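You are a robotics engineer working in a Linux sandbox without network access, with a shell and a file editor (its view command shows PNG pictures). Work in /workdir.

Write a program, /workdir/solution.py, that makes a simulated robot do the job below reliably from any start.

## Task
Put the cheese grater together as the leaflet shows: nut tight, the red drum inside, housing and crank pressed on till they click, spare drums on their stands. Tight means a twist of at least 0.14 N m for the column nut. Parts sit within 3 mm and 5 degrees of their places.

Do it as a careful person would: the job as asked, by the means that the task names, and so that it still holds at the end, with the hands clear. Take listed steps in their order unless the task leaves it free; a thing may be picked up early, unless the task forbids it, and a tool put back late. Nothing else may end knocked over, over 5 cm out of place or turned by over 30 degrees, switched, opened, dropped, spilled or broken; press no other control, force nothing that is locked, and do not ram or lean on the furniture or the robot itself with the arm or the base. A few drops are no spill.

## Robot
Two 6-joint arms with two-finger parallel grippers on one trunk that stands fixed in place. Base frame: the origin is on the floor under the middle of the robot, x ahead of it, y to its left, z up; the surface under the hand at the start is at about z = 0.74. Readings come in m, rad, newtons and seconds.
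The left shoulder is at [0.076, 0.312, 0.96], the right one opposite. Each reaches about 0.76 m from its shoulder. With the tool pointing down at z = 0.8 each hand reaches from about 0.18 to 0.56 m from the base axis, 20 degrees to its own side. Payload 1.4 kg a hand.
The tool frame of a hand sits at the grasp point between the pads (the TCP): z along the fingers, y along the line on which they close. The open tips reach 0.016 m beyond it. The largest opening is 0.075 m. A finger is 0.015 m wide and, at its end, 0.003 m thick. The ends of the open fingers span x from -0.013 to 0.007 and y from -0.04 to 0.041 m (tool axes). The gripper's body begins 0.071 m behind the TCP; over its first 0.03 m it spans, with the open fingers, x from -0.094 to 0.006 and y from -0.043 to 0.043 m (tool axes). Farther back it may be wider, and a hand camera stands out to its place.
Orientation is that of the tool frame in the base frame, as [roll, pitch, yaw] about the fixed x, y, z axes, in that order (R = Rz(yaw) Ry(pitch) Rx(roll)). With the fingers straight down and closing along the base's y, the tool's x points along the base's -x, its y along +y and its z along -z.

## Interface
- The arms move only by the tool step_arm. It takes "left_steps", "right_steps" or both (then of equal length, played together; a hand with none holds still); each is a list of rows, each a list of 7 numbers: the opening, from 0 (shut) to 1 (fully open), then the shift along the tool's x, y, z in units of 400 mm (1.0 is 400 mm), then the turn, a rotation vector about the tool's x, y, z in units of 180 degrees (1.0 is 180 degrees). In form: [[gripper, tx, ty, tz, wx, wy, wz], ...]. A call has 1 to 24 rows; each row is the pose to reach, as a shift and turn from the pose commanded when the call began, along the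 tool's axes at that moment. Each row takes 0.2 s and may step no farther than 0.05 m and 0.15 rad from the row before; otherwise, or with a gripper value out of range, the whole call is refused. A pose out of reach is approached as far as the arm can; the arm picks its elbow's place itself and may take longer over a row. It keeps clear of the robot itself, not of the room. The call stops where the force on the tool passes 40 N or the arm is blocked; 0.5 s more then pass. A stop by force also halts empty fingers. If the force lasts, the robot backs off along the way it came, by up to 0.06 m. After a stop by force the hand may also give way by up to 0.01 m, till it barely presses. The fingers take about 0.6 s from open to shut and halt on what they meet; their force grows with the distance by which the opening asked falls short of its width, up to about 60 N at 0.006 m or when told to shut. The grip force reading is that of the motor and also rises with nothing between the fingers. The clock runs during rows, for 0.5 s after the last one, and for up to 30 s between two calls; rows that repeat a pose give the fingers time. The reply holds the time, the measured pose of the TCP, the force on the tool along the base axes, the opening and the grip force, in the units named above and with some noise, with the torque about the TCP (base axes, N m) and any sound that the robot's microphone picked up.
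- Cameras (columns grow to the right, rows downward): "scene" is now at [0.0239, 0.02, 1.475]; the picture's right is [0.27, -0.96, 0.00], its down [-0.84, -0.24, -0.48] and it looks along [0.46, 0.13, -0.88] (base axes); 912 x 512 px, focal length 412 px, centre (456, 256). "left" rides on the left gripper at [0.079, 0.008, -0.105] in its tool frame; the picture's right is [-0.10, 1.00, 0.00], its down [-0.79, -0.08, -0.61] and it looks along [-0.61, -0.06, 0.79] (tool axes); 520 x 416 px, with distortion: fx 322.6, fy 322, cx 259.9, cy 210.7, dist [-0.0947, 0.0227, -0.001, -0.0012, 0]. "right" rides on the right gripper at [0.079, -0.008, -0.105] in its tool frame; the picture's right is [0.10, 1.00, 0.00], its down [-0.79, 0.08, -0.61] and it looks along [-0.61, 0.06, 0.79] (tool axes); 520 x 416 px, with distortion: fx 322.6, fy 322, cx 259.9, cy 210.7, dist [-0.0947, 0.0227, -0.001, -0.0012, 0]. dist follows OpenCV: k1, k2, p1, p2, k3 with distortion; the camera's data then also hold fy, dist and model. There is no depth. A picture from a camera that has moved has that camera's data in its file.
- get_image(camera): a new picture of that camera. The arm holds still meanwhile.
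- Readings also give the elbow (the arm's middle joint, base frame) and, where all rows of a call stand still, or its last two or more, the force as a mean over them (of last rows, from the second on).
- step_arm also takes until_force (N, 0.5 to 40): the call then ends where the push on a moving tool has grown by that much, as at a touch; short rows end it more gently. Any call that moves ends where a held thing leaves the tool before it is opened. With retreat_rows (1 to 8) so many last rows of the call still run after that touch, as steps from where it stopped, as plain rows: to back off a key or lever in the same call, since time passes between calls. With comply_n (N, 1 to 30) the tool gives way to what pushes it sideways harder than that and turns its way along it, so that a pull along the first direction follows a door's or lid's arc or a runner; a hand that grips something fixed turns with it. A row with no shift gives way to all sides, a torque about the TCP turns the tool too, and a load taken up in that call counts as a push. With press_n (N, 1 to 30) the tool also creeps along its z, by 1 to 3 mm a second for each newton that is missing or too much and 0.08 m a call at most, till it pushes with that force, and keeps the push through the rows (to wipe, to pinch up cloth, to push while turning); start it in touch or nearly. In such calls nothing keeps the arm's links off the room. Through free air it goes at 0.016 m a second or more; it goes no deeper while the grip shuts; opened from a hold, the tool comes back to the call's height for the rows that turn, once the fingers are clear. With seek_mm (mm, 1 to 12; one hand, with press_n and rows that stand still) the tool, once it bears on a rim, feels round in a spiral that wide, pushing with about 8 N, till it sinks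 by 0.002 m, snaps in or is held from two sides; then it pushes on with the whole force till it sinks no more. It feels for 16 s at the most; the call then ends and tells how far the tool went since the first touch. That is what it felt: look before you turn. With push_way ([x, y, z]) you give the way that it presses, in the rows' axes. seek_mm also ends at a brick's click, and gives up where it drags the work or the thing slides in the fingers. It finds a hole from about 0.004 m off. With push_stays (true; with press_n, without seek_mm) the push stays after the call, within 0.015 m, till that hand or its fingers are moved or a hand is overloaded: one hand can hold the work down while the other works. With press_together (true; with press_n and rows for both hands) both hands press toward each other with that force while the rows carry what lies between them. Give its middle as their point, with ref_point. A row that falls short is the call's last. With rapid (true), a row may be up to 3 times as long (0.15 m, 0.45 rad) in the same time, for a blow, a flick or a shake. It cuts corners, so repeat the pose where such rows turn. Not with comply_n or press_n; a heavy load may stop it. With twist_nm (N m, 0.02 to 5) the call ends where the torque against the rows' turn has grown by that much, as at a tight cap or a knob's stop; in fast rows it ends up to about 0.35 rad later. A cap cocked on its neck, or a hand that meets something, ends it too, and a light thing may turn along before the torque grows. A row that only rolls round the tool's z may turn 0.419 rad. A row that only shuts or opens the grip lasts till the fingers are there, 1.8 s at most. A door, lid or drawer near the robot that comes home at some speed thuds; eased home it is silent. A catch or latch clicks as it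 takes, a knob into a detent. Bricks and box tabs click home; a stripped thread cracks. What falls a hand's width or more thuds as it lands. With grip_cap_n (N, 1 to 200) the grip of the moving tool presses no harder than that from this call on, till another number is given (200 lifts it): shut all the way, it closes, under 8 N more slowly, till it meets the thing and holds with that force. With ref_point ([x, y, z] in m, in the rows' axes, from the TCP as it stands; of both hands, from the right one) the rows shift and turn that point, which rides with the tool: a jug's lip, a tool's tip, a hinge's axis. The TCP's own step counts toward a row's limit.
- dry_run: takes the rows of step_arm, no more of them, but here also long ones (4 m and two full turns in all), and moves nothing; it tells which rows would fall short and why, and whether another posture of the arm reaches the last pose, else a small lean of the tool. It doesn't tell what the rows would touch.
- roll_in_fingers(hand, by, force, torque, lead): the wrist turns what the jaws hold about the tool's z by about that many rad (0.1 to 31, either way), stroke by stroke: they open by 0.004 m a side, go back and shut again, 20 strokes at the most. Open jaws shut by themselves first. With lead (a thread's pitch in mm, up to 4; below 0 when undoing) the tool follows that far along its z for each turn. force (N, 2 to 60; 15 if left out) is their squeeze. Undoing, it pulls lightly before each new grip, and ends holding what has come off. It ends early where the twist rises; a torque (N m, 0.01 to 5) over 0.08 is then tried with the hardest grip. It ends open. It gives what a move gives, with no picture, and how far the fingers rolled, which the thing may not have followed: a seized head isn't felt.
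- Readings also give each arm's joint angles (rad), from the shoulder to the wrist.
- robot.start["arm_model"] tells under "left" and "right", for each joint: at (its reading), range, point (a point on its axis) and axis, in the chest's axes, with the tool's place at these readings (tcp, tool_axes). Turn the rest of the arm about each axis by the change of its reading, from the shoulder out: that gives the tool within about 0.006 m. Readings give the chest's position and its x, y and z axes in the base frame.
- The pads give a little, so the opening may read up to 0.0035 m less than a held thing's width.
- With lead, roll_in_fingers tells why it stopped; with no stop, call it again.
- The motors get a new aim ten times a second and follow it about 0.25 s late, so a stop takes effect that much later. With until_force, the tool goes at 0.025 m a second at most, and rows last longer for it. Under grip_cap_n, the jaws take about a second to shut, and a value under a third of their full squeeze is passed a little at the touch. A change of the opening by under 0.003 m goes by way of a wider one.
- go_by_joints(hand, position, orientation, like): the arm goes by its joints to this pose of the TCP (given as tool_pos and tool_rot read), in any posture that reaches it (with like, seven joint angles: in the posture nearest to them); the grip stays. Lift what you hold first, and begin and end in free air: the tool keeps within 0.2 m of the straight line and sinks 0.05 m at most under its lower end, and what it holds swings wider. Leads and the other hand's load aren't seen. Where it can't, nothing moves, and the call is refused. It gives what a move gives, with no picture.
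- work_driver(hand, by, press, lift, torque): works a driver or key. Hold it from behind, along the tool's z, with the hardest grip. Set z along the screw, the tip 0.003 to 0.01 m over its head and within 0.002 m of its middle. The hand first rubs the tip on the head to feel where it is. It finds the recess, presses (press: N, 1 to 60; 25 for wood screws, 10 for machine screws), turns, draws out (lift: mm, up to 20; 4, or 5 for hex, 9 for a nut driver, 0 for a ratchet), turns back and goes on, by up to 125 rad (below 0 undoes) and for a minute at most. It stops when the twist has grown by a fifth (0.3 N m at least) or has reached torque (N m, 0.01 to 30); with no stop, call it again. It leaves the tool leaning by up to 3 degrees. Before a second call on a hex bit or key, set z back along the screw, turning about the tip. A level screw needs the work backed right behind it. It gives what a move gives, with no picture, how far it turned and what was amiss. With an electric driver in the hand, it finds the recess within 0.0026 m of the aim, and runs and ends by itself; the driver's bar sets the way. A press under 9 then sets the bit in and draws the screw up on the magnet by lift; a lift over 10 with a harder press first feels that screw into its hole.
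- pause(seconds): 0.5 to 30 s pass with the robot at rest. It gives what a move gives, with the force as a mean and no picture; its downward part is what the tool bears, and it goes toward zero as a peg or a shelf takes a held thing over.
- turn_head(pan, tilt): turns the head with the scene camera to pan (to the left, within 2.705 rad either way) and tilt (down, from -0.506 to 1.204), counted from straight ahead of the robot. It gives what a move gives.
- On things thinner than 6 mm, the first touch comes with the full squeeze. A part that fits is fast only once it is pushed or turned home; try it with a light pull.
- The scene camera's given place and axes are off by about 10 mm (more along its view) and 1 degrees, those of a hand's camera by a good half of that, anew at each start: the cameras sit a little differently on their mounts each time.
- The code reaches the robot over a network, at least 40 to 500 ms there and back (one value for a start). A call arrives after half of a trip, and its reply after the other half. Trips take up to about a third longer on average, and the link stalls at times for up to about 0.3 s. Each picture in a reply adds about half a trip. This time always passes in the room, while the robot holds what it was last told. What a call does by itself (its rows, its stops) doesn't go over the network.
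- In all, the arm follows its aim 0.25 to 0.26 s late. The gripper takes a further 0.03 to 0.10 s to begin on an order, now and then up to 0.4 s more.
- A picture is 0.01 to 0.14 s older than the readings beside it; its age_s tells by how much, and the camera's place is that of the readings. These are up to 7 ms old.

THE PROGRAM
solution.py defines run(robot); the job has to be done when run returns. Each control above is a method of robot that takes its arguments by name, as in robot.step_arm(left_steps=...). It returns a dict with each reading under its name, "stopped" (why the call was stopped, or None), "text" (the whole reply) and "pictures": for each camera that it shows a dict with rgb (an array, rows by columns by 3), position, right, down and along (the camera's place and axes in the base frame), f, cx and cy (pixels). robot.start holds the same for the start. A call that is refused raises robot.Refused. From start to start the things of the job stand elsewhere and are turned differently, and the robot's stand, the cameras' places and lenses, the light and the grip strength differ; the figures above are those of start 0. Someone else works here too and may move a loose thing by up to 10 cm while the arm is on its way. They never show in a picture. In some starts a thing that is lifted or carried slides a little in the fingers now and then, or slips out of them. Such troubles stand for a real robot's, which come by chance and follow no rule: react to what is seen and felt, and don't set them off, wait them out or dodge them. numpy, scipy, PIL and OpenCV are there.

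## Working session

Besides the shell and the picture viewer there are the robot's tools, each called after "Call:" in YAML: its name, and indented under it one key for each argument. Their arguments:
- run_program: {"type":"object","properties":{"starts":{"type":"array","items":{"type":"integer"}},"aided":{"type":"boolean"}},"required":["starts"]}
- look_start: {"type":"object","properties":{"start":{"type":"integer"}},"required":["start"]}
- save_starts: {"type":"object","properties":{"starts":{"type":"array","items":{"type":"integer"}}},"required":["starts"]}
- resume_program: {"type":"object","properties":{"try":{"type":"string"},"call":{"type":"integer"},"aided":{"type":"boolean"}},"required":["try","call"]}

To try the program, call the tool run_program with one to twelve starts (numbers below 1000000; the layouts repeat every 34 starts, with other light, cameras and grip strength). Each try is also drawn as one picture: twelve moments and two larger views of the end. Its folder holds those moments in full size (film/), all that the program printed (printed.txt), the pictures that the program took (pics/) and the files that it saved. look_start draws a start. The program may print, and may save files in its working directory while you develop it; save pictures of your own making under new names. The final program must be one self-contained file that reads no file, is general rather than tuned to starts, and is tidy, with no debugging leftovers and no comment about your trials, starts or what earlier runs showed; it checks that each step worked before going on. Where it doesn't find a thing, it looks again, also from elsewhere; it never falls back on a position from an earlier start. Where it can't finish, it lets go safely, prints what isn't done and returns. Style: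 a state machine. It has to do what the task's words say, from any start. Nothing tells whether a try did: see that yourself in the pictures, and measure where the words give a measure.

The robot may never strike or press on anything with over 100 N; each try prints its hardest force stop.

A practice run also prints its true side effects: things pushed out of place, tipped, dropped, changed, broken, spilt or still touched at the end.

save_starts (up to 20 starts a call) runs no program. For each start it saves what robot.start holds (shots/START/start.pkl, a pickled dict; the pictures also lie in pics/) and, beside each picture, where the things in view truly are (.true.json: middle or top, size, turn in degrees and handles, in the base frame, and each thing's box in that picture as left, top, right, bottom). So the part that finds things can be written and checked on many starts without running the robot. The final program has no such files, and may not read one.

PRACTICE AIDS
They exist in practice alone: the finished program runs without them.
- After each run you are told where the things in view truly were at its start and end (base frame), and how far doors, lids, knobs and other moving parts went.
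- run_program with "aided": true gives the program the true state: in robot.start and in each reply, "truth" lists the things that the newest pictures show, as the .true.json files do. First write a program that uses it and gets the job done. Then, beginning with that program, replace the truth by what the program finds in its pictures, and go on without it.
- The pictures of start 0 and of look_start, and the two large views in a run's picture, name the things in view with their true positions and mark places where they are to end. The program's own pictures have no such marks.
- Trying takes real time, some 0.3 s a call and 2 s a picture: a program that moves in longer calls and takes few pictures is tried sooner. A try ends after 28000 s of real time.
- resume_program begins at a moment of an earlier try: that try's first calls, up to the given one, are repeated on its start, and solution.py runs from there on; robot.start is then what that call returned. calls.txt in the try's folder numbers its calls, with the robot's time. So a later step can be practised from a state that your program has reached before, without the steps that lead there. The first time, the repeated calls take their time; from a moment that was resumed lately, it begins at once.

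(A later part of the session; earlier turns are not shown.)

```bash
cd /workdir; cat src/l_skill.py; cat dev/tail.py dev/e5.py
```

```text
# ----------------------------------------------------------------------------
# Handling the parts
# ----------------------------------------------------------------------------

class Fitter:
    """Picks parts up, carries them and fits them."""

    def __init__(self, world, planner, driver, eyes):
        self.world, self.planner, self.driver, self.eyes = world, planner, driver, eyes

    def approach(self, part, transfer):
        """Brings the open hand before its grasp. True if the part still lies there."""
        arm, T = transfer.arm, part.T @ transfer.grasp
        self.driver.travel(arm, arm.tool.joints_for(shifted(T, 0.05 * way_out(T))), opening_for(transfer.width))
        part.loosen(spread(1, 1), pose(part.middle))
        seen = self.world.track(self.eyes.look(arm.camera), part, [SHOVE], pose(part.middle))
        moved = gap(T, part.T @ transfer.grasp)
        return seen and norm(moved[:3]) < 8 * MM and norm(moved[3:]) < 8 * DEG

    def grasp(self, part, transfer):
        arm, T = transfer.arm, part.T @ transfer.grasp
        self.driver.settle(arm, T, 2 * MM)
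        self.driver.grip(arm, 0.0)
        if not max(transfer.width - 6.5 * MM, 0.4 * transfer.width) < arm.width < transfer.width + 3.5 * MM:
            raise Mishap(f"the fingers closed to {arm.width / MM:.0f} mm on the {part.name}")
        self.take_in_hand(arm, part, transfer.grasp)

    def lift(self, arm):
        self.driver.glide(arm, line(arm.tool.T, shifted(arm.tool.T, 0.04 * EZ), 12 * MM))
        self.see_load(arm)

    def take_in_hand(self, arm, part, grasp):
        """Lets a part ride on the hand, centred and squared by the pads."""
        arm.load, arm.load_width = part, arm.width
        part.ride_on(arm.tool)
        part.loosen(spread(np.array([1, 3, 1]), np.array([2, 1.5, 3])), arm.tool.T)
        J = carry(-part.local[:3, 3]) @ self.world.belief.rows(part.slot)
        H = np.linalg.inv(spread(np.array([20, 0.4, 20]), np.array([0.6, 20, 1.5])))
        self.world.belief.learn(J, H, H @ gap(part.local @ grasp, np.eye(4)))

    def see_load(self, arm, view=None):
        """Checks that a part is still in the hand, and sees how it sits there."""
        part = arm.load
        if not arm.holding:
            raise Mishap(f"the {part.name} slipped out of the fingers")
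        slips = [spread(slip * np.array([1, 0.1, 1]), slip * np.array([0.1, 1.2, 0.1])) for slip in (0.5, 3, 8)]
        part.loosen(slips[0], arm.tool.T)
        if self.world.track(view or self.eyes.look(arm.camera), part, slips[1:], arm.tool.T) is False:
            raise Mishap(f"the {part.name} is not seen in the hand")

    def let_go(self, arm):
        """Opens the fingers and draws the hand back."""
        if arm.load is not None:
            arm.load.ride_on(None)
            arm.load.loosen(spread(1.5, 1.5), pose(arm.load.middle))
            arm.load = None
        self.driver.grip(arm, float(opening_for(arm.width)))
        self.back_off(arm)

    def back_off(self, arm):
        poses = line(arm.tool.T, shifted(arm.tool.T, 0.045 * way_out(arm.tool.T)), 12 * MM)
        self.driver.glide(arm, poses[:max(1, np.cumprod(arm.solve(np.array(poses))[1] > 0).sum())])

    def set_down(self, arm, station=None):
        """Puts a part down on the board, at a station if it can be left there, or else wherever it can."""
        part, planner = arm.load, self.planner
        T = planner.placing(arm, [station]) if station else None
        for any_way_up in (False, True):
            T = planner.placing(arm, planner.stopovers(part, any_way_up)) if T is None else T
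        if T is None:
            raise Mishap(f"there is no place to put the {part.name} down")
        self.driver.travel(arm, arm.tool.joints_for(shifted(T, 0.03 * EZ) @ inv(part.local)))
        self.see_load(arm)
        self.driver.settle(arm, shifted(T, 4 * MM * EZ) @ inv(part.local), 2 * MM)
        self.driver.glide(arm, line(arm.tool.T, shifted(T, -2 * MM * EZ) @ inv(part.local), 3 * MM))
        self.let_go(arm)


class Prop:
    """A hand whose fingertips bear on the rim of the drum in the housing."""

    OPENING, LIGHT = 48 * MM, 1.5

    def __init__(self, fitter, arm):
        self.fitter, self.driver, self.world, self.arm = fitter, fitter.driver, fitter.world, arm
        self.drum = self.world.parts["red drum"]
        self.bearing = fitter.planner.bearing(arm, self.drum)
        if self.bearing is None:
            raise Mishap(f"the {arm.hand} hand has no room behind the drum")

    def hand_at(self, away):
        return self.drum.T @ shifted(self.bearing, -away * EZ)

    def bring(self):
        self.driver.travel(self.arm, self.arm.tool.joints_for(self.hand_at(20 * MM)), self.OPENING)
        self.world.track(self.fitter.eyes.look(self.arm.camera), self.drum)
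        self.driver.settle(self.arm, self.hand_at(6 * MM), 2 * MM, 5 * MM)

    def aims(self, forces):
        """Commands that push the drum towards its seat with each of some forces in turn."""
        seated = self.hand_at(-self.world.short(self.drum))
        return self.driver.aims(self.arm, [seated] * len(forces), np.outer(forces, self.drum.T[:3, 2]))

    def push(self, force):
        self.driver.play({self.arm: list(np.linspace(self.arm.aim, self.aims([force])[0], 8)[1:])})

    def leave(self):
        self.driver.glide(self.arm, line(self.arm.tool.T, self.hand_at(25 * MM), 8 * MM))


class Joint:
    """A part in a hand on its way into its seat."""

    MOST_DABS = 18

    def __init__(self, fitter, arm, goal):
        self.fitter, self.driver, self.world, self.arm, self.part = fitter, fitter.driver, fitter.world, arm, arm.load
        self.step, self.support = KIT[self.part.name], self.world.support(self.part)
        self.way, self.goal = self.world.way(self.part), inv(self.support.T) @ goal

    def hand_at(self, height, aside=0.0):
        """The pose of the hand that has the part so far short of its seat."""
        return shifted(self.support.T @ self.goal, aside - height * self.way) @ inv(self.part.local)

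    def height(self):
        """How far the part is short of its seat."""
        return gap(self.part.T, self.support.T @ self.goal)[:3] @ self.way

    def aside(self, misses):
        """A place on a spiral across the way in."""
        return (misses > 2) * (0.9 + 0.1 * misses) * MM * frame_z(self.way) @ rot(EZ * 2.4 * misses) @ EX

    def near(self):
        return norm(gap(self.part.T, self.support.T @ self.goal)[:3]) < self.step.stroke + self.step.hover

    def entered(self):
        """Whether the part is so far in that it stays there by itself."""
        return self.driver.latched or self.world.engaged(self.part) and self.height() < 0.4 * self.step.stroke + self.step.short

    def withdraw(self):
        self.driver.relax(self.arm)
        way = (self.height() - self.step.stroke - self.step.hover) * self.way
        self.driver.glide(self.arm, line(self.arm.tool.T, shifted(self.arm.tool.T, way), 5 * MM))

    def bring(self):
        """Carries the part to the start of its way in. False if it has turned in the fingers meanwhile."""
        T = self.hand_at(self.step.stroke + self.step.hover)
        self.driver.travel(self.arm, self.arm.tool.joints_for(T))
        self.fitter.see_load(self.arm)
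        return norm(gap(T, self.hand_at(0))[3:]) < 4 * DEG

    def watch(self):
        """Has the other hand's camera look at the joint from another side than this hand's does."""
        point = (self.support.T @ self.goal)[:3, 3] - self.step.stroke * self.way
        own = unit(np.cross(point - self.arm.camera.T[:3, 3], self.way))
        fingers = self.arm.tool.T[:3, 2]
        view = self.fitter.eyes.look_at(self.world.other(self.arm), point, 0.2,
                                        lambda sight: 5 * np.abs(np.abs(sight @ own) - 0.8) + 2 * sight @ fingers,
                                        [self.support, self.part])
        if view is not None:
            self.world.track(view, self.part)

    def advance(self, height, aside=0.0):
        start = self.height()
        heights = np.r_[np.linspace(start, height, 2 + int(abs(height - start) / (3 * MM))), height]
        self.driver.glide(self.arm, [self.hand_at(h, aside) for h in heights])
        self.world.base.loosen(0.1 * SLIDE, self.world.base.T)

    def insert(self):
        """Feeds the part in by short dabs; where it is held up, it is dabbed around that place."""
        step = self.step
        level, end, misses = min(step.stroke, self.height() + 3 * MM), step.short + step.catch + 2.2 * MM, 0
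        while level > end:
            if misses > self.MOST_DABS:
                raise Mishap(f"the {self.part.name} does not go in")
            aside = self.aside(misses)
            if level == step.stroke:
                self.driver.settle(self.arm, self.hand_at(level + 4 * MM, aside), step=5 * MM)
            elif misses:
                self.advance(level + 4 * MM, aside)
            if misses % 2 == 0 and (misses or level == step.stroke):
                self.fitter.see_load(self.arm)
            if misses % 6 == 2:
                self.watch()
            self.advance(max(level - 12 * MM, step.short - 4 * MM), aside)
            height = self.height()
            level, misses = (height, 0) if height < max(level - 5 * MM, end) else (level, misses + 1)
            if misses and height < step.slide:
                return

    def aims(self, forces, rolls=0.0):
        """Commands that push the part along its way with each of some forces, and roll it about that way."""
        T, axle = self.hand_at(self.height()), (self.support.T @ self.goal)[:3, 3]
        poses = [turned(T, roll * self.way, axle) for roll in np.broadcast_to(rolls, len(forces))]
        return {self.arm: self.driver.aims(self.arm, poses, np.outer(forces, self.way))}

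    def push(self, forces, rolls=0.0):
        self.driver.play(self.aims(np.array(forces, float), rolls))

    def press(self):
        """Presses the part on, harder and harder, till it clicks; if it stays silent, a light pull tries it."""
        for force in range(6, 25, 4):
            self.push([force - 3, force - 1, force])
            if self.driver.latched:
                break
        self.push([force / 2, 0])
        if not self.driver.latched:
            self.push([-1.5, -3, -3])
            self.driver.latched = self.height() < 4 * MM
        self.driver.relax(self.arm)
        if not self.driver.latched:
            raise Mishap(f"the {self.part.name} does not click")

    def rub(self):
        """Moves the part round in small circles under a light push, so that it settles into a shallow seat."""
        radii = self.step.rub * np.r_[0.5, np.ones(9), np.linspace(0.8, 0, 5)]
        circle = [radius * frame_z(self.way) @ rot(EZ * 0.8 * k) @ EX for k, radius in enumerate(radii)]
        self.driver.glide(self.arm, [self.hand_at(-4 * MM, aside) for aside in circle])
        self.world.base.loosen(SLIDE, self.world.base.T)

    def fit(self):
        self.insert()
        if self.step.rub:
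            self.rub()
        if self.step.catch:
            self.press()
        self.fitter.let_go(self.arm)


class CrankJoint(Joint):
    """The crank on its way onto the shaft, while the other hand keeps the drum from giving way."""

    MOST_DABS, ON = 12, 6.5 * MM

    def __init__(self, fitter, arm, goal):
        super().__init__(fitter, arm, goal)
        self.prop = None

    def aims(self, forces, rolls=0.0):
        return {**super().aims(forces, rolls), self.prop.arm: self.prop.aims(forces.clip(0) + Prop.LIGHT)}

    def leeway(self, most):
        """How far, up to some angle, the hand has room to roll the crank about the shaft."""
        arm, rolls = self.arm, np.linspace(0, most, 9)
        axle = (self.support.T @ self.goal)[:3, 3]
        T = np.array([turned(self.hand_at(5 * MM), roll * self.way, axle) for roll in rolls[1:]])
        q, room = arm.solve(T)
        clear = Obstacles.around(self.world, arm).clearance(*arm.beads(T, q, arm.width))
        return rolls[np.cumprod((room > 0.02) & (clear > -2 * MM)).sum()]

    def worm_on(self, most):
        """Rocks the crank on the end of the shaft till the hexagons mate. True if they do."""
        roll = 0.0
        self.push([1, 2, 3, 3])
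        for way in (1, -1):
            if self.height() > self.ON:
                last, roll = roll, self.leeway(way * most)
                rolls = np.linspace(last, roll, 2 + int(abs(roll - last) / (3 * DEG)))
                self.push(np.full(len(rolls), 3), rolls)
        if self.height() <= self.ON:
            self.goal = self.goal @ pose(R=rot(-EZ * roll))
        return self.height() <= self.ON

    def insert(self):
        for misses in range(self.MOST_DABS):
            if self.height() > self.ON:
                self.driver.settle(self.arm, self.hand_at(self.step.stroke + 5 * MM, self.aside(misses)), step=5 * MM)
                self.fitter.see_load(self.arm)
                self.advance(self.step.stroke - 3 * MM, self.aside(misses))
            if self.worm_on((12 + 18 * (misses % 2)) * DEG):
                return
            self.push([1.5, 0])
        raise Mishap("the crank does not go on")

    def fit(self):
        self.prop = Prop(self.fitter, self.world.other(self.arm))
        self.prop.bring()
        self.prop.push(Prop.LIGHT)
        super().fit()
        self.prop.leave()


class Wrench:
    """A hand that turns the nut in strokes. Its squeeze is such that it slips once the nut is tight."""

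    SQUEEZE, TIGHT, MOST_TURNS, PROUD = 34, 0.22, 10, 1.5 * MM

    def __init__(self, fitter, nut):
        self.fitter, self.driver, self.world, self.nut = fitter, fitter.driver, fitter.world, nut
        self.arm, self.poses = fitter.planner.stroke(nut)
        if self.arm is None:
            raise Mishap("no hand has room to turn the nut")

    def path(self):
        count = len(self.poses)
        return self.world.base.T @ self.poses[np.r_[0:count - 1:2, count - 1]]

    def stands_proud(self):
        """Looks whether the nut is still above its seat, as far as that can be seen from here."""
        world, nut = self.world, self.nut
        nut.put(world.base, shifted(world.seat(nut), 3 * MM * EZ), spread(np.array([0.3, 0.3, 4]), 0.3))
        seen = world.track(self.fitter.eyes.look(self.arm.camera), nut)
        nut.ride_on(None)
        return seen and world.short(nut) > self.PROUD

    def twist(self):
        """The torque on the nut, from how far the joints trail their command."""
        arm, driver = self.arm, self.driver
        torques = driver.STIFFNESS * (arm.aim - driver.aim_for(arm, arm.q, arm.lead))
        J = carry(self.nut.middle - arm.tool.T[:3, 3]) @ arm.chain.jacobian(arm.q)
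        usual, noise = np.diag([2, 2, 3, 0.12, 0.12, 1]) ** 2, np.diag([0.15, 0.4, 0.4, 0.03, 0.03, 0.02]) ** 2
        return -(usual @ J @ np.linalg.solve(J.T @ usual @ J + noise, torques))[5]

    def stroke(self, rows=None):
        """Grips, turns, opens and turns back. Gives the torque at the end of the turn."""
        arm, driver, path = self.arm, self.driver, self.path()[:rows]
        try:
            driver.grip(arm, 0.0, self.SQUEEZE, path[1:], -1.0 * EZ)
            twist = self.twist()
        except Slip:
            twist = self.TIGHT
        if arm.width < 20 * MM:
            raise Mishap("the fingers do not find the nut on its stud")
        if twist >= self.TIGHT:
            driver.relax(arm)
        driver.grip(arm, NUT_OPENING, then=path[-2::-1])
        self.world.base.loosen(0.2 * SLIDE, self.world.base.T)
        driver.learn_drag(arm, arm.tool.joints_for(path[0]), 0.5)
        return twist

    def tighten(self):
        arm, driver, above = self.arm, self.driver, shifted(self.path(), 0.035 * way_out(self.path()))
        entry = arm.solve(above)[1].argmax()
        driver.rest(self.world.other(arm))
        driver.travel(arm, arm.tool.joints_for(above[entry]), NUT_OPENING)
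        self.stands_proud()
        driver.settle(arm, self.path()[entry], 2 * MM)
        driver.glide(arm, self.path()[entry::-1])
        per_turn = 2 * np.pi / norm(gap(self.poses[0], self.poses[-1])[3:])
        for count in range(1, int(self.MOST_TURNS * per_turn)):
            firm = self.stroke() >= self.TIGHT
            proud = (firm or count % min(int(per_turn), 8) == 0) and self.stands_proud()
            if firm and not proud and np.median([self.stroke(5) for _ in range(3)]) >= self.TIGHT:
                return
        raise Mishap("the nut does not get tight")

# ---- dev harness ----
import pickle, io, time, traceback, os, sys
np.set_printoptions(precision=1,suppress=True,linewidth=200)
_G=globals()
_TN={'base':'grater base','column':'grater column','nut':'column nut','green drum':'fine drum','blue drum':'medium drum','red drum':'coarse drum','housing':'grater housing','crank':'grater crank','chute':'feed chute','pusher':'food pusher','cup':'catch cup'}
_OUT=[None]
def say(*a):
    if _OUT[0] is None: _OUT[0]=open('o.txt','w')
    _OUT[0].write(' '.join(map(str,a))+'\n'); _OUT[0].flush()
def _named():
    d={k:v for k,v in _G.items() if isinstance(v,Kind) or (isinstance(v,type) and v.__module__==Kind.__module__)}
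    for k,v in list(d.items()):
        if isinstance(v,Kind) and v in GRASPS: d['grasps '+k]=GRASPS[v]
    return d
class _P(pickle.Pickler):
    def __init__(s,f): super().__init__(f); s.ids={id(v):k for k,v in _named().items()}
    def persistent_id(s,o): return 'robot' if isinstance(o,Rec) else s.ids.get(id(o))
def dump(o,path):
    with open(path,'wb') as f: _P(f).dump(o)
def load(path,robot=None):
    u=pickle.Unpickler(open(path,'rb')); d=_named(); d['robot']=robot
    class U(pickle.Unpickler):
        def persistent_load(s,k): return d[k]
    return U(open(path,'rb')).load()
class Rec:
    def __init__(s,r,n=0): s.r=r; s.start=r.start; s.Refused=r.Refused; s.n=n; s.f=open('log.pkl','wb'); s.truth={}; s.last=r.start; s.job=None; pickle.dump(('start',n,{},r.start),s.f)
    def after(s):
        if s.job and os.path.exists('w%03d.pkl'%s.n): dump(s.job.world,'a%03d.pkl'%s.n)
    def __getattr__(s,name):
        def f(**kw):
            s.after(); r=getattr(s.r,name)(**kw); s.n+=1
            pickle.dump((name,s.n,kw,r),s.f); s.f.flush()
            if name=='get_image':
                s.truth={t['name']:t for t in (r.get('truth') or [])} if not isinstance(r.get('truth'),dict) else {t['name']:t for t in r['truth']['things']}
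                if s.job: dump(s.job.world,'w%03d.pkl'%s.n)
                say('  #%d pic %s'%(s.n,kw['camera']))
            else:
                s.last=r
                notes=[l for l in r['text'].split('\n') if l and not l.startswith(('left_','right_','chest','head','clock','right joints','left joints','stop'))]
                if notes or r['stopped']: say('  #%d NOTE'%s.n,r['stopped'],notes)
            return r
        return f
def _hook(rec):
    tr,fit,find,settle=World.track,World.fit,World.find,Driver.settle
    def fit2(w,v,t,m,sl):
        r=fit(w,v,t,m,sl)
        if not sl.any(): _G['_FS']=[]
        _G['_FS'].append((r[0].quality*(1+.5*w.painted(v,t,r[0]))-.075*len(_G['_FS']),r[0])); _G['_FIT']=max(_G['_FS'],key=lambda p:p[0])[1]
        return r
    def terr(t):
        e=rec.truth.get(_TN.get(t.name)); return '' if e is None else 'err %s tilt %.1f/%d'%((t.middle-e['centre'])*1e3,np.arccos(np.clip(t.T[2,2],-1,1))/DEG,e['tilt'])
    def tr2(w,v,t,*a,**k):
        r=tr(w,v,t,*a,**k); f=_G['_FIT']
        if r is not None and (r is False or VERBOSE or t is rec.job.part): say('     %s %s q%.2f n%d s%.0f d%s %s'%(t.name,r,f.quality,f.contour.count,f.surprise(),np.r_[f.step[:3]*1e3,f.step[3:6]/DEG],terr(t)))
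        return r
    def find2(w,v,t,*a,**k):
        r=find(w,v,t,*a,**k); say('     find',t.name,r,'%.2f'%getattr(t,'score',0),terr(t) if r else ''); return r
    def settle2(d,arm,T,*a,**k):
        n=rec.n; r=settle(d,arm,T,*a,**k); g=gap(arm.tool.T,T)
        if VERBOSE: say('  settle',rec.n-n,g[:3]*1e3,g[3:]/DEG,'drag',arm.drag.ravel()*1e3)
        return r
    adv,twist,height,glide=Joint.advance,Wrench.twist,Wrench.stands_proud,Joint.push
    def adv2(j,*a,**k): adv(j,*a,**k); st(j,'to %.0f'%(a[0]*1e3))
    def twist2(w):
        r=twist(w); say('   twist %.2f'%r,REC.last[w.arm.hand+'_wrist_torque'],w.arm.width,gap(w.path()[-1],w.arm.tool.T)[:3]*1e3); return r
    def height2(w):
        r=height(w); say('   height %.1f'%w.world.misfit(w.nut)[0],r); tru('nut'); return r
    def glide2(j,f,r=0.):
        glide(j,f,r); st(j,'push %.0f roll %.0f'%(f[-1],np.ravel(r)[-1]/DEG))
    Joint.advance,Wrench.twist,Wrench.stands_proud,Joint.push=adv2,twist2,height2,glide2
    rub=Joint.rub
    def rub2(j): rub(j); st(j,'rub')
    Joint.rub=rub2
    ih=Job.is_home
    def ih2(job):
        p=job.part; say('   misfit %.1f mm %.1f deg'%job.world.misfit(p),'in base',(inv(job.world.base.T)@p.T)[:3,3]*1e3); tru(p.name,'base'); return ih(job)
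    Job.is_home=ih2
    sv=World.shaft_vote
    def sv2(w,v):
        z=sv(w,v); say('   shaft vote %.3f %.1f'%(abs(z),np.angle(z)/6/DEG)); return z
    World.shaft_vote=sv2
    _G['print']=lambda *a: say('PRINT',*a)
    World.track,World.fit,World.find,Driver.settle=tr2,fit2,find2,settle2
def drive(robot,stop=None):
    rec=Rec(robot,RESUME[1] if RESUME else 0); _hook(rec); _G['REC']=rec
    if RESUME:
        job,name=load('/workdir/runs/%s/s%03d.pkl'%RESUME,rec); state=getattr(job,name)
    else: job=Job(rec); state=job.survey
    rec.job=job; t0=time.time()
    try:
        while state:
            dump((job,state.__name__),'s%03d.pkl'%rec.n)
            say('== #%d t=%.0f real=%.0f mem=%d,cpu=%.0f %s %s'%(rec.n,rec.last.get('clock',0),time.time()-t0,__import__('resource').getrusage(0).ru_maxrss>>10,time.process_time(),state.__name__,job.part.name if job.part else ''))
            if stop and stop(job,state): break
            name=state.__name__; state=job.step(state) if hasattr(job,'step') else state()
            if name=='plan' and job.transfer: t=job.transfer; say('   plan',t.arm.hand,'tilt %.0f'%(np.arccos(-(job.part.T@t.grasp)[2,2])/DEG),'at',t.grasp[:3,3]*1e3,'w',t.width,'seat',t.target.seat,'cost %.1f'%t.cost)
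    except Exception: say(traceback.format_exc())
    rec.after(); return job
def st(j,tag):
    a=j.arm; o=[j.height()]; d=gap(j.support.T@j.goal,j.part.T); say('   >',tag,'#%d'%REC.n,'h %.1f'%(o[0]*1e3),d[:3]*1e3,d[3:]/DEG,'F',REC.last[a.hand+'_ft_force'],'w',a.width,*([] if not getattr(j,'prop',None) else ['P',gap(j.prop.hand_at(0),j.prop.arm.tool.T)[:3]*1e3,REC.last[j.prop.arm.hand+'_ft_force']]))
def tru(*ns):
    for n in ns:
        e=REC.truth.get(_TN[n])
        if e: say('   truth',n,e['centre'],e['yaw'],e['tilt'])
def run(robot): drive(robot,lambda j,s:j.mishaps>=4)
```

```bash
cd /workdir; cat src/i_plan.py src/j_move.py
```

```text
# ----------------------------------------------------------------------------
# Planning: clearances, grasps, paths and places to look from
# ----------------------------------------------------------------------------

REST = np.array([-0.7, -0.15, 1.65, 1.3, np.pi / 2, 0])
PARKED = np.array([-1.75, 0.1, 1.76, 1.2, np.pi / 2, 0])
SPARE, NUT_OPENING = 22 * MM, 39 * MM


class Obstacles:
    """The table and a set of solids and balls, to measure clearances against."""

    FAR = 0.04

    def __init__(self, placed, balls=None, table=TABLE):
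        self.solids = [(solid, inv(T @ solid.T)) for kind, T in placed for solid in kind.solids]
        self.balls, self.table = balls, table

    @classmethod
    def around(cls, world, arm, skip=(), other_arm=True):
        """All that an arm has to keep clear of, but for what it holds and some things to skip."""
        other = world.other(arm)
        placed = [(t.kind, t.T) for t in world.things if t not in skip and t is not arm.load]
        balls = other.beads(other.tool.T[None], other.q[None], other.width) if other_arm else None
        return cls(placed + [(DECK, arm.tool.stand)], balls)

    def clearance(self, middles, radii=0.0):
        """For each of a stack of sets of balls, the smallest gap to anything, up to FAR."""
        gaps = np.minimum((middles[..., 2] - radii).min(1) - self.table, self.FAR)
        centre = middles.mean(1)
        extent = (np.linalg.norm(middles - centre[:, None], axis=2) + radii).max(1)
        for solid, back in self.solids:
            near = np.flatnonzero(solid.distance(apply(back, centre)) - extent < gaps)
            if len(near):
                gaps[near] = np.minimum(gaps[near], (solid.distance(apply(back, middles[near])) - radii).min(1))
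        if self.balls is not None:
            others, sizes = self.balls[0][0], self.balls[1]
            few = (sizes > 0.01) | (np.arange(len(sizes)) % 5 == 0)
            for ball, size in zip(others[few], np.maximum(sizes[few], 0.012)):
                near = np.flatnonzero(np.linalg.norm(centre - ball, axis=1) - extent - size < gaps)
                if len(near):
                    apart = np.linalg.norm(middles[near] - ball, axis=2) - radii - size
                    gaps[near] = np.minimum(gaps[near], apart.min(1))
        return gaps

    def hide(self, point, eyes):
        """How far, from 0 to 1, a point is hidden from each of some places."""
        return ramp(self.clearance(point + np.linspace(0.12, 0.9, 14)[:, None] * (eyes - point)[:, None]), 0.012, -0.003)


def opening_for(width):
    return np.minimum(width + np.minimum(width + 5 * MM, SPARE), OPEN)


class Grasps:
    """Ways in which the hand can hold a shape; grasps that its symmetry makes alike share a family."""

    def __init__(self, rows):
        self.G, self.widths, self.costs, self.firm, self.family = map(np.array, zip(*rows))
        self.families = self.family.max() + 1

    @classmethod
    def of(cls, kind):
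        rows, families, itself = [], {}, Obstacles([(kind, np.eye(4))], table=-1)
        for grip in kind.grips:
            middles, radii = hand_beads([grip.width, grip.width + 8 * MM])
            for heading, lean, flip in product(grip.headings, range(0, 181, kind.lean_step), (0, 1)):
                G = grip.hand(heading, lean, flip)
                alike = (grip, lean, flip, heading % (360 // kind.fold) if kind.fold else 0)
                shut, closing = itself.clearance(apply(G, middles), np.where(radii > 0.01, radii, 0))
                if shut > -0.6 * MM and closing > 2.3 * MM:
                    rows.append((G, grip.width, grip.cost, grip.firm, families.setdefault(alike, len(families))))
        return cls(rows)

    @classmethod
    def on_rim(cls):
        """Poses in which the half-open fingers bear on the rim of a drum's open end."""
        grip, rows = Grip((0, 0, 0), ANY, 26, 3), []
        for heading, lean, flip in product(grip.headings, range(100, 181, 10), (0, 1)):
            G = grip.hand(heading, lean, flip)
            beads = apply(G, hand_beads(opening_for(grip.width))[0][0])
            foremost = beads[np.linalg.norm(beads[:, :2], axis=1) < 30 * MM, 2].max()
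            rows.append((shifted(G, -foremost * EZ), grip.width, (180 - lean) / 60, True, 0))
        return cls(rows)

    @classmethod
    def held(cls, arm):
        fold = arm.load.kind.fold or 72
        turns = [pose(R=rot(EZ * 2 * np.pi * k / fold)) for k in range(fold)]
        return cls([(turn @ inv(arm.load.local), arm.width, 0.0, True, 0) for turn in turns])


GRASPS = {kind: Grasps.of(kind) for kind in {step.kind for step in KIT.values()}}


def way_out(T):
    """The direction in which a hand leaves a grasp: back and up, in the plane of its fingers."""
    y, z = T[..., :3, 1], T[..., :3, 2]
    return unit(0.8 * (EZ - y * y[..., 2:]) - z)


class Station:
    """A pose at which a part is taken or left, with what each grasp costs there for each arm."""

    def __init__(self, part, T, lift=0.04 * EZ, seat=False):
        self.part, self.T, self.lift, self.seat = part, T, lift, seat
        self.grasps, self.costs = GRASPS[part.kind], {}

    def assess(self, arm, obstacles, wanted=None, slack=0):
        """Fills in the costs of the grasps of the wanted families, and gives each family's least."""
        grasps = self.grasps
        allowed = grasps.firm & (arm.hand in KIT[self.part.name].hands) | (not self.seat)
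        i = np.flatnonzero(allowed if wanted is None else allowed & wanted[grasps.family])
        T = self.T @ grasps.G[i]
        cost = grasps.costs[i] + 1.2 * np.arccos(np.clip(-T[:, 2, 2], -1, 1)) ** 2
        itself = Obstacles([(self.part.kind, self.T)], table=-1)
        checks = [(0, 0, True), (0, 1, False), (0.05, 0, True), (0.025, 0, True), (0, 0, False)]
        for out, lifted, _ in checks[:3]:
            room = arm.solve(shifted(T, out * way_out(T) + lifted * self.lift))[1]
            i, T, cost = (a[room > 0.06 - 0.05 * slack] for a in (i, T, cost + 0.6 * ramp(room, 0.3, 0.06) ** 2))
        for out, lifted, is_open in checks:
            if not len(i):
                break
            there = shifted(T, out * way_out(T) + lifted * self.lift)
            widths = opening_for(grasps.widths[i]) if is_open else grasps.widths[i]
            beads = arm.beads(there, arm.solve(there)[0], widths)
            clear = obstacles.clearance(*beads)
            cost = cost + 0.35 * ramp(clear, 0.012, 0) ** 2
            if out:
                clear = np.minimum(clear, itself.clearance(*beads) + 2 * MM)
            i, T, cost = (a[clear > -2 * MM * slack] for a in (i, T, cost))
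        if len(i):
            cost = cost + 0.6 * obstacles.hide(apply(self.T, self.part.kind.mesh.middle) + self.lift,
                                               (T @ arm.camera.local)[:, :3, 3] + self.lift)
        self.costs[arm] = np.full(len(grasps.G), np.inf)
        self.costs[arm][i] = cost
        least = np.full(grasps.families, np.inf)
        np.minimum.at(least, grasps.family[i], cost)
        return least

    def best(self, arm, family):
        return int(np.argmin(np.where(self.grasps.family == family, self.costs[arm], np.inf)))


class Transfer:
    """One carry: the arm, its grasp in the part's axes, and the station where the part is left."""

    def __init__(self, arm, family, origin, target, cost):
        i = origin.best(arm, family)
        self.arm, self.grasp, self.width = arm, origin.grasps.G[i], origin.grasps.widths[i]
        self.family, self.target, self.cost = family, target, cost


class Planner:
    """Chooses grasps, stopovers, paths and viewpoints."""

    STOPOVER_COST = 3.0

    def __init__(self, world):
        self.world = world
        self.rng = np.random.default_rng(0)

    def free_spots(self, part, count=6):
        """Well-spread places on the board with room for a part."""
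        world = self.world
        inset = part.kind.mesh.radius * 0.75
        x, y = np.arange(-0.43 + inset, 0.43 - inset, 0.015), np.arange(-0.165 + inset, 0.14 - inset, 0.012)
        spots = apply(world.board.T, np.stack(np.meshgrid(x, y, 0.02), -1).reshape(-1, 3))
        others = Obstacles([(t.kind, t.T) for t in world.things if t not in (part, world.board)], table=-1)
        others.FAR = 0.2
        room = np.minimum(others.clearance(spots[:, None]), world.bare(spots)) - inset
        merit = np.where(room > 0.004, np.minimum(room, 0.04) - 0.3 * np.abs(spots[:, 0] - 0.38), -np.inf)
        chosen = []
        while len(chosen) < count and np.isfinite(merit.max()):
            chosen.append(spots[merit.argmax()])
            merit[np.linalg.norm(spots - chosen[-1], axis=1) < 0.09] = -np.inf
        return chosen

    def stopovers(self, part, any_way_up):
        """Stations on the board at which a part can be put down."""
        others = Obstacles([(t.kind, t.T) for t in self.world.things if t is not part])
        ways = [R for R in part.kind.ways_to_lie(30) if any_way_up or R[2] @ part.kind.rests[0][2] > 0.99]
        poses = [part.kind.laid(R, spot, TABLE + 12 * MM) for spot in self.free_spots(part) for R in ways]
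        return [Station(part, T) for T in poses if others.clearance(apply(T, part.kind.hull)[None] + 6 * MM * EZ) > 4 * MM]

    def seats(self, part):
        """The stations at which a part is let go of when it has been fitted."""
        world, step = self.world, KIT[part.name]
        way = world.way(part)
        T = shifted(world.home(part), -step.short * way)
        rolls = world.shaft_turn + np.arange(30, 360, 60) * DEG if part.kind is CRANK else [0]
        return [Station(part, T @ pose(R=rot(EZ * roll)), (step.short - step.stroke - step.hover) * way, True)
                for roll in rolls]

    def placing(self, arm, stations):
        """The best pose at which an arm can leave its load, held as it is, at one of some stations."""
        obstacles, grasps = Obstacles.around(self.world, arm, other_arm=False), Grasps.held(arm)
        for station in stations:
            station.grasps = grasps
        costs = [station.assess(arm, obstacles, slack=1)[0] for station in stations]
        if not np.isfinite(costs).any():
            return None
        station = stations[np.argmin(costs)]
        return station.T @ grasps.G[station.best(arm, 0)] @ arm.load.local

    def bearing(self, arm, drum):
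        """The best pose, in a drum's axes, in which a hand can push it home."""
        station = Station(drum, drum.T, -0.02 * drum.T[:3, 2])
        station.grasps = Grasps.on_rim()
        least = station.assess(arm, Obstacles.around(self.world, arm, [drum]), slack=1)[0]
        return station.grasps.G[station.best(arm, 0)] if np.isfinite(least) else None

    def transfer(self, part, shunned=()):
        """The first carry on the cheapest way to one of a part's seats, with stopovers if need be."""
        arms, families = self.world.arms, GRASPS[part.kind].families
        obstacles = [Obstacles.around(self.world, arm, [part], other_arm=False) for arm in arms]

        def assess(stations, wanted=None):
            masks = [None, None] if wanted is None else wanted.reshape(2, -1)
            return np.array([np.concatenate([s.assess(*entry) for entry in zip(arms, obstacles, masks)])
                             for s in stations]).reshape(len(stations), 2 * families)

        def cheapest(stations, costs):
            if not np.isfinite(costs).any():
                return None
            k, way = np.unravel_index(costs.argmin(), costs.shape)
            return Transfer(arms[way // families], way % families, origin, stations[k], costs.min())

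        origin, seats = Station(part, part.T), self.seats(part)
        take, leave = assess([origin])[0], assess(seats)
        for arm, family in shunned:
            take[arms.index(arm) * families + family] += 1.5
        best = cheapest(seats, take + leave)
        if best is not None and best.cost < take.min() + leave.min() + self.STOPOVER_COST:
            return best
        leave = leave.min(0)
        for thorough in (False, True):
            stops = self.stopovers(part, thorough)
            at = assess(stops, None if thorough else np.isfinite(take) | np.isfinite(leave))
            onward = (at + leave).min(1, initial=np.inf) + self.STOPOVER_COST
            for _ in range(2 * thorough):
                relay = (at + onward[:, None]).min(0, initial=np.inf)
                onward = np.minimum(onward, (at + relay).min(1, initial=np.inf) + self.STOPOVER_COST)
            via = cheapest(stops, take + at + onward[:, None])
            if via is not None or best is not None:
                return min(filter(None, (best, via)), key=lambda t: t.cost)
        return None

    def stroke(self, nut):
        """The arm, and its hand's poses in the base's axes, that turn the nut best in one grip."""
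        world, best = self.world, (0, None, None)
        for arm, lean in product(world.arms, np.arange(-50, 66, 2.5)):
            G = pose(12.5 * MM * EZ, rot(EY * (180 - lean) * DEG)) @ pose([1 * MM, 0, -10 * MM])
            poses = np.array([world.seat(nut) @ pose(R=rot(-EZ * turn * DEG)) @ G for turn in range(0, 480, 4)])
            q, room = arm.solve(world.base.T @ poses)
            middles, radii = arm.beads(world.base.T @ poses, q, NUT_OPENING)
            obstacles = Obstacles.around(world, arm, [nut], other_arm=False)
            for palm_room, worth in ((8 * MM, 1.0), (4 * MM, 0.7), (0, 0.4)):
                free = room > 0.03
                if free.any():
                    free[free] = obstacles.clearance(middles[free], radii + palm_room * (radii > 0.01)) > -1.5 * MM
                for first, last in np.flatnonzero(np.diff(np.r_[False, free, False])).reshape(-1, 2):
                    spare = max(last - first - 28, 0) // 2
                    merit = worth * (min(last - first, 28) - 1) * np.cos(lean * DEG) ** 2
                    best = max(best, (merit, arm, poses[first + spare:last - spare]), key=lambda entry: entry[0])
        return best[1:]

    def gaps(self, arm, obstacles, q, width):
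        """Clearance of an arm and its load in each of some postures."""
        T = np.array([arm.tool.stand @ arm.chain.forward(row + arm.tool.terms[0]) for row in q])
        gaps = obstacles.clearance(*arm.beads(T, q, width))
        if arm.load is not None:
            gaps = np.minimum(gaps, obstacles.clearance(apply(T @ arm.load.local, arm.load.kind.hull)))
        return gaps

    def hemmed_in(self, arm):
        return self.gaps(arm, Obstacles.around(self.world, arm), arm.q[None], arm.width)[0] < 8 * MM

    def path(self, arm, goal, width):
        """Postures that lead to the goal's through free air, with as wide a margin as can be had, or None."""
        ways = (self.way(arm, goal, width, margin * MM, wild)
                for margin, wild in ((22, False), (13, False), (13, True), (6, True)))
        return next(filter(None, ways), None)

    def way(self, arm, goal, width, margin, wild):
        obstacles, start = Obstacles.around(self.world, arm), arm.q
        ends = self.gaps(arm, obstacles, np.array([start, goal]), width)
        A, B = arm.tool.T, arm.tool.place(goal)

        def length(a, b):
            return norm((b - a) * [0.4, 0.4, 0.3, 0.25, 0.17, 0.12])

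        def free(a, b):
            q = np.linspace(a, b, 2 + int(length(a, b) / 0.018))
            want = np.minimum(margin, (ends + 7 * margin * np.array([(length(start, r), length(r, goal)) for r in q])).min(1))
            return all((self.gaps(arm, obstacles, q[k::3], width) > want[k::3] - 1.5 * MM).all() for k in range(min(3, len(q))))

        def exits(T, q):
            moves = [h * EZ + back * unit(arm.chain.points[1] - T[:3, 3]) for h, back in
                     ((0.04, 0), (0.09, 0), (0.03, 0.06), (0.1, 0.08), (0.16, 0.03), (0.2, 0.12), (0.05, 0.15))]
            moves += [d * way_out(T) for d in (0.05, 0.11)] + [d * EY + 0.03 * EZ for d in (-0.08, 0.08)]
            if wild:
                moves = self.rng.normal(0, 0.08, (25, 3)) + 0.07 * EZ
            near = arm.solve(np.array([shifted(T, d) for d in moves]))[0]
            near = np.clip(near, arm.chain.low + 0.05, arm.chain.high - 0.05)
            return [row for row in near if row[2] + arm.chain.crook > 0.3 and free(q, row)]

        if free(start, goal):
            return [goal]
        routes = list(product([start] + exits(A, start), [goal] + exits(B, goal)))
        routes += [(a, np.r_[(a[0] + b[0]) / 2, REST[1:3], (a[3:] + b[3:]) / 2], b) for a, b in routes]
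        routes.sort(key=lambda r: sum(length(a, b) for a, b in zip([start, *r], [*r, goal])))
        for route in routes[:250]:
            if all(free(a, b) for a, b in zip(route, route[1:])):
                return [*route, goal]
        return None

    def viewpoints(self, arm, point, far=0.2, prefer=None, subject=()):
        """Postures, best first, from which an arm's camera has a clear view of a point."""
        n = 2500
        heading, dip = self.rng.uniform(-np.pi, np.pi, n), self.rng.uniform(5, 85, n) * DEG
        sight = np.column_stack([np.cos(dip) * np.cos(heading), np.cos(dip) * np.sin(heading), -np.sin(dip)])
        y = unit(np.cross(sight, self.rng.normal(size=(n, 3))))
        distance = far * self.rng.uniform(0.85, 1.7, n)
        T = np.tile(np.eye(4), (n, 1, 1))
        T[:, :3] = np.stack([np.cross(y, sight), y, sight, point - distance[:, None] * sight], 2)
        T = T @ pose(R=rot(-EX * 0.27)) @ inv(arm.camera.local)
        q, room = arm.solve(T)
        cost = 1.5 * distance / far + 0.5 * np.linalg.norm(q - (arm.q + REST) / 2, axis=1) + (prefer(sight) if prefer else 0)
        i = np.flatnonzero(room > 0.1)
        i = i[np.argsort(cost[i])][:500]
        if not len(i):
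            return []
        i = i[Obstacles.around(self.world, arm).clearance(*arm.beads(T[i], q[i], OPEN)) > 0.025]
        if not len(i):
            return []
        hidden = Obstacles.around(self.world, arm, subject).hide(point, point - distance[i, None] * sight[i])
        return q[i[np.argsort(cost[i] + 3 * hidden)]]


# ----------------------------------------------------------------------------
# Moving the arms
# ----------------------------------------------------------------------------

class Mishap(Exception):
    """A step did not work."""


class Slip(Mishap):
    """A call ended because what the fingers held did not follow them."""


def line(A, B, step):
    """Poses from A, which is left out, to B."""
    d = gap(A, B)
    count = 1 + int(max(norm(d[:3]), 0.15 * norm(d[3:])) / step)
    return [nudged(A, d * k / count) for k in range(1, count + 1)]


class Driver:
    """Moves the arms by their joint angles, allowing for the joints' friction and softness.

    `latched` tells that a catch has been heard to take and has not let go since.
    """

    STIFFNESS = np.array([80, 80, 80, 10, 10, 10])
    FRICTION, FRICTION_PER_LOAD = np.array([0.25, 0.2, 0.25, 0.04, 0.04, 0.04]), 0.066
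    LEARNING = np.array([0.15, 0.35, 0.35, 0.2, 0.15, 0.1])
    PART_WEIGHT = 0.5

    def __init__(self, robot, world, planner):
        self.robot, self.world, self.planner = robot, world, planner
        self.latched = False

    def call(self, control, **arguments):
        try:
            reply = getattr(self.robot, control)(**arguments)
        except self.robot.Refused as refusal:
            raise Mishap(f"{control} was refused: {refusal}") from None
        for arm in self.world.arms:
            arm.read(reply)
        for sound in re.findall(r"\b(snap|click|pop)", reply["text"]):
            self.latched = sound != "pop"
        return reply

    def aim_for(self, arm, q, lead, push=0.0):
        """The command that brings the joints to q when they move in the directions of lead."""
        friction = self.FRICTION + self.FRICTION_PER_LOAD * np.abs(arm.tool.factors(q)[1])
        force = push + self.PART_WEIGHT * EZ * (arm.load is not None)
        torque = lead * friction + arm.chain.jacobian(q)[:3].T @ force
        return q + torque / self.STIFFNESS + ((1 - lead) * arm.drag[0] + (1 + lead) * arm.drag[1]) / 2

    def anchor(self, arm):
        """Gives an arm a known commanded pose, where it stands, for later rows to count from."""
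        if arm.anchored:
            return
        aim = self.aim_for(arm, arm.q, 0)
        T = arm.chain.forward(aim)
        self.call("go_by_joints", hand=arm.hand, position=T[:3, 3].tolist(),
                  orientation=Rotation.from_matrix(T[:3, :3]).as_euler("xyz").tolist(),
                  like=np.insert(aim, 2, 0).tolist())
        arm.aim, arm.anchored = aim, True

    @staticmethod
    def rows_needed(arm, a, b):
        """The length of a move between two postures, in rows."""
        T = [arm.chain.forward(q) for q in np.linspace(a, b, 2 + int(norm(b - a) / 0.1))]
        steps = np.array([gap(A, B) for A, B in zip(T, T[1:])]).reshape(-1, 2, 3)
        return len(steps) * (np.linalg.norm(steps, axis=2) / [0.047, 0.14]).max()

    def play(self, routes, **options):
        """Commands each arm through its postures, with as many rows between them as they need."""
        for arm in routes:
            self.anchor(arm)
        routes = {arm: np.clip(route, arm.chain.low + 0.003, arm.chain.high - 0.003) for arm, route in routes.items()}
        rows = {arm: [q for a, b in zip([arm.aim, *route], route)
                      for q in np.linspace(a, b, 2 + int(self.rows_needed(arm, a, b)))[1:]]
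                for arm, route in routes.items()}
        count = max(map(len, rows.values()))
        for first in range(0, count, 24):
            chunks = {arm: (qs + qs[-1:] * count)[first:min(first + 24, count)] for arm, qs in rows.items()}
            steps = {}
            for arm, chunk in chunks.items():
                moves = inv(arm.chain.forward(arm.aim)) @ [arm.chain.forward(q) for q in chunk]
                steps[arm.hand + "_steps"] = [np.r_[arm.opening / OPEN, D[:3, 3] / 0.4, rotvec(D) / np.pi].tolist()
                                              for D in moves]
            reply = self.call("step_arm", **steps, **options)
            short = "out of reach" in reply["text"]
            for arm, chunk in chunks.items():
                arm.aim, arm.anchored = chunk[-1], not (short or reply["stopped"])
            if reply["stopped"]:
                raise (Slip if "left the tool" in reply["stopped"] else Mishap)(reply["stopped"])
            if short and (first + 24 < count or any(norm(arm.aim - arm.q) > 0.2 for arm in chunks)):
                raise Mishap("a pose was out of reach")

    def travel(self, arm, goal, opening=None):
        """Takes an arm to a posture through free air."""
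        self.anchor(arm)
        route = self.planner.path(arm, goal, max(arm.width, opening or 0))
        if route is None:
            raise Mishap(f"the {arm.hand} arm has no free way")
        last = goal - [q for q in (arm.q + 1e-6, *route) if norm(q - goal) > 0][-1]
        arm.lead = np.tanh(last / 0.005)
        aim, row = self.aim_for(arm, goal, arm.lead), last / max(self.rows_needed(arm, goal - last, goal), 1)
        arm.opening = arm.opening if opening is None else opening
        self.play({arm: [q for q in route if norm(q - goal) > 0] + [aim - 0.6 * row, aim - 0.15 * row, aim]})
        self.learn_drag(arm, goal, 0.4)

    def rest(self, arm):
        if min(norm(arm.q - REST), norm(arm.q - PARKED)) > 0.2:
            self.travel(arm, REST)

    def park(self):
        """Swings both arms out of the head's sight."""
        if self.world.base.known:
            for arm in sorted(self.world.arms, key=lambda arm: self.planner.path(arm, REST, arm.width) is None):
                self.rest(arm)
        self.play({arm: [PARKED] for arm in self.world.arms})

    def learn_drag(self, arm, goal, trust=1.0):
        """Learns from a free move how much more or less than expected each joint trails."""
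        ways = np.maximum([-arm.lead, arm.lead], 0)
        arm.drag = arm.drag + ways * trust * self.LEARNING * (np.clip(goal - arm.q, -0.015, 0.015) - 0.1 * arm.drag)

    def aims(self, arm, poses, push=0.0):
        """Commands that take the hand through true poses, in each of which it is to exert a force."""
        route, q = [], arm.q
        for T, force in zip(poses, np.broadcast_to(push, (len(poses), 3))):
            target = arm.tool.joints_for(T)
            arm.lead = np.clip(arm.lead + (target - q) / 0.002, -1, 1)
            route.append(self.aim_for(arm, target, arm.lead, force))
            q = target
        return route

    def glide(self, arm, poses, push=0.0):
        self.play({arm: self.aims(arm, poses, push)})

    def relax(self, arm):
        """Takes the push off a hand that bears on something."""
        arm.lead = 0 * arm.lead
        self.play({arm: list(np.linspace(arm.aim, self.aim_for(arm, arm.q, 0), 4)[1:])})

    def settle(self, arm, T, tolerance=1.5 * MM, step=15 * MM):
        """Takes the hand straight to a true pose in free air, and corrects it until it is there."""
        for _ in range(3):
            miss = gap(arm.tool.T, T)
            if max(norm(miss[:3]), 0.06 * norm(miss[3:])) < tolerance:
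                break
            self.glide(arm, line(arm.tool.T, T, step))
            self.learn_drag(arm, arm.tool.joints_for(T))

    def grip(self, arm, opening, squeeze=200, then=(), push=0.0):
        """Opens or shuts the fingers, and then takes the hand through some true poses."""
        self.anchor(arm)
        arm.opening = opening
        self.play({arm: [arm.aim] + self.aims(arm, then, push)}, grip_cap_n=squeeze)
```

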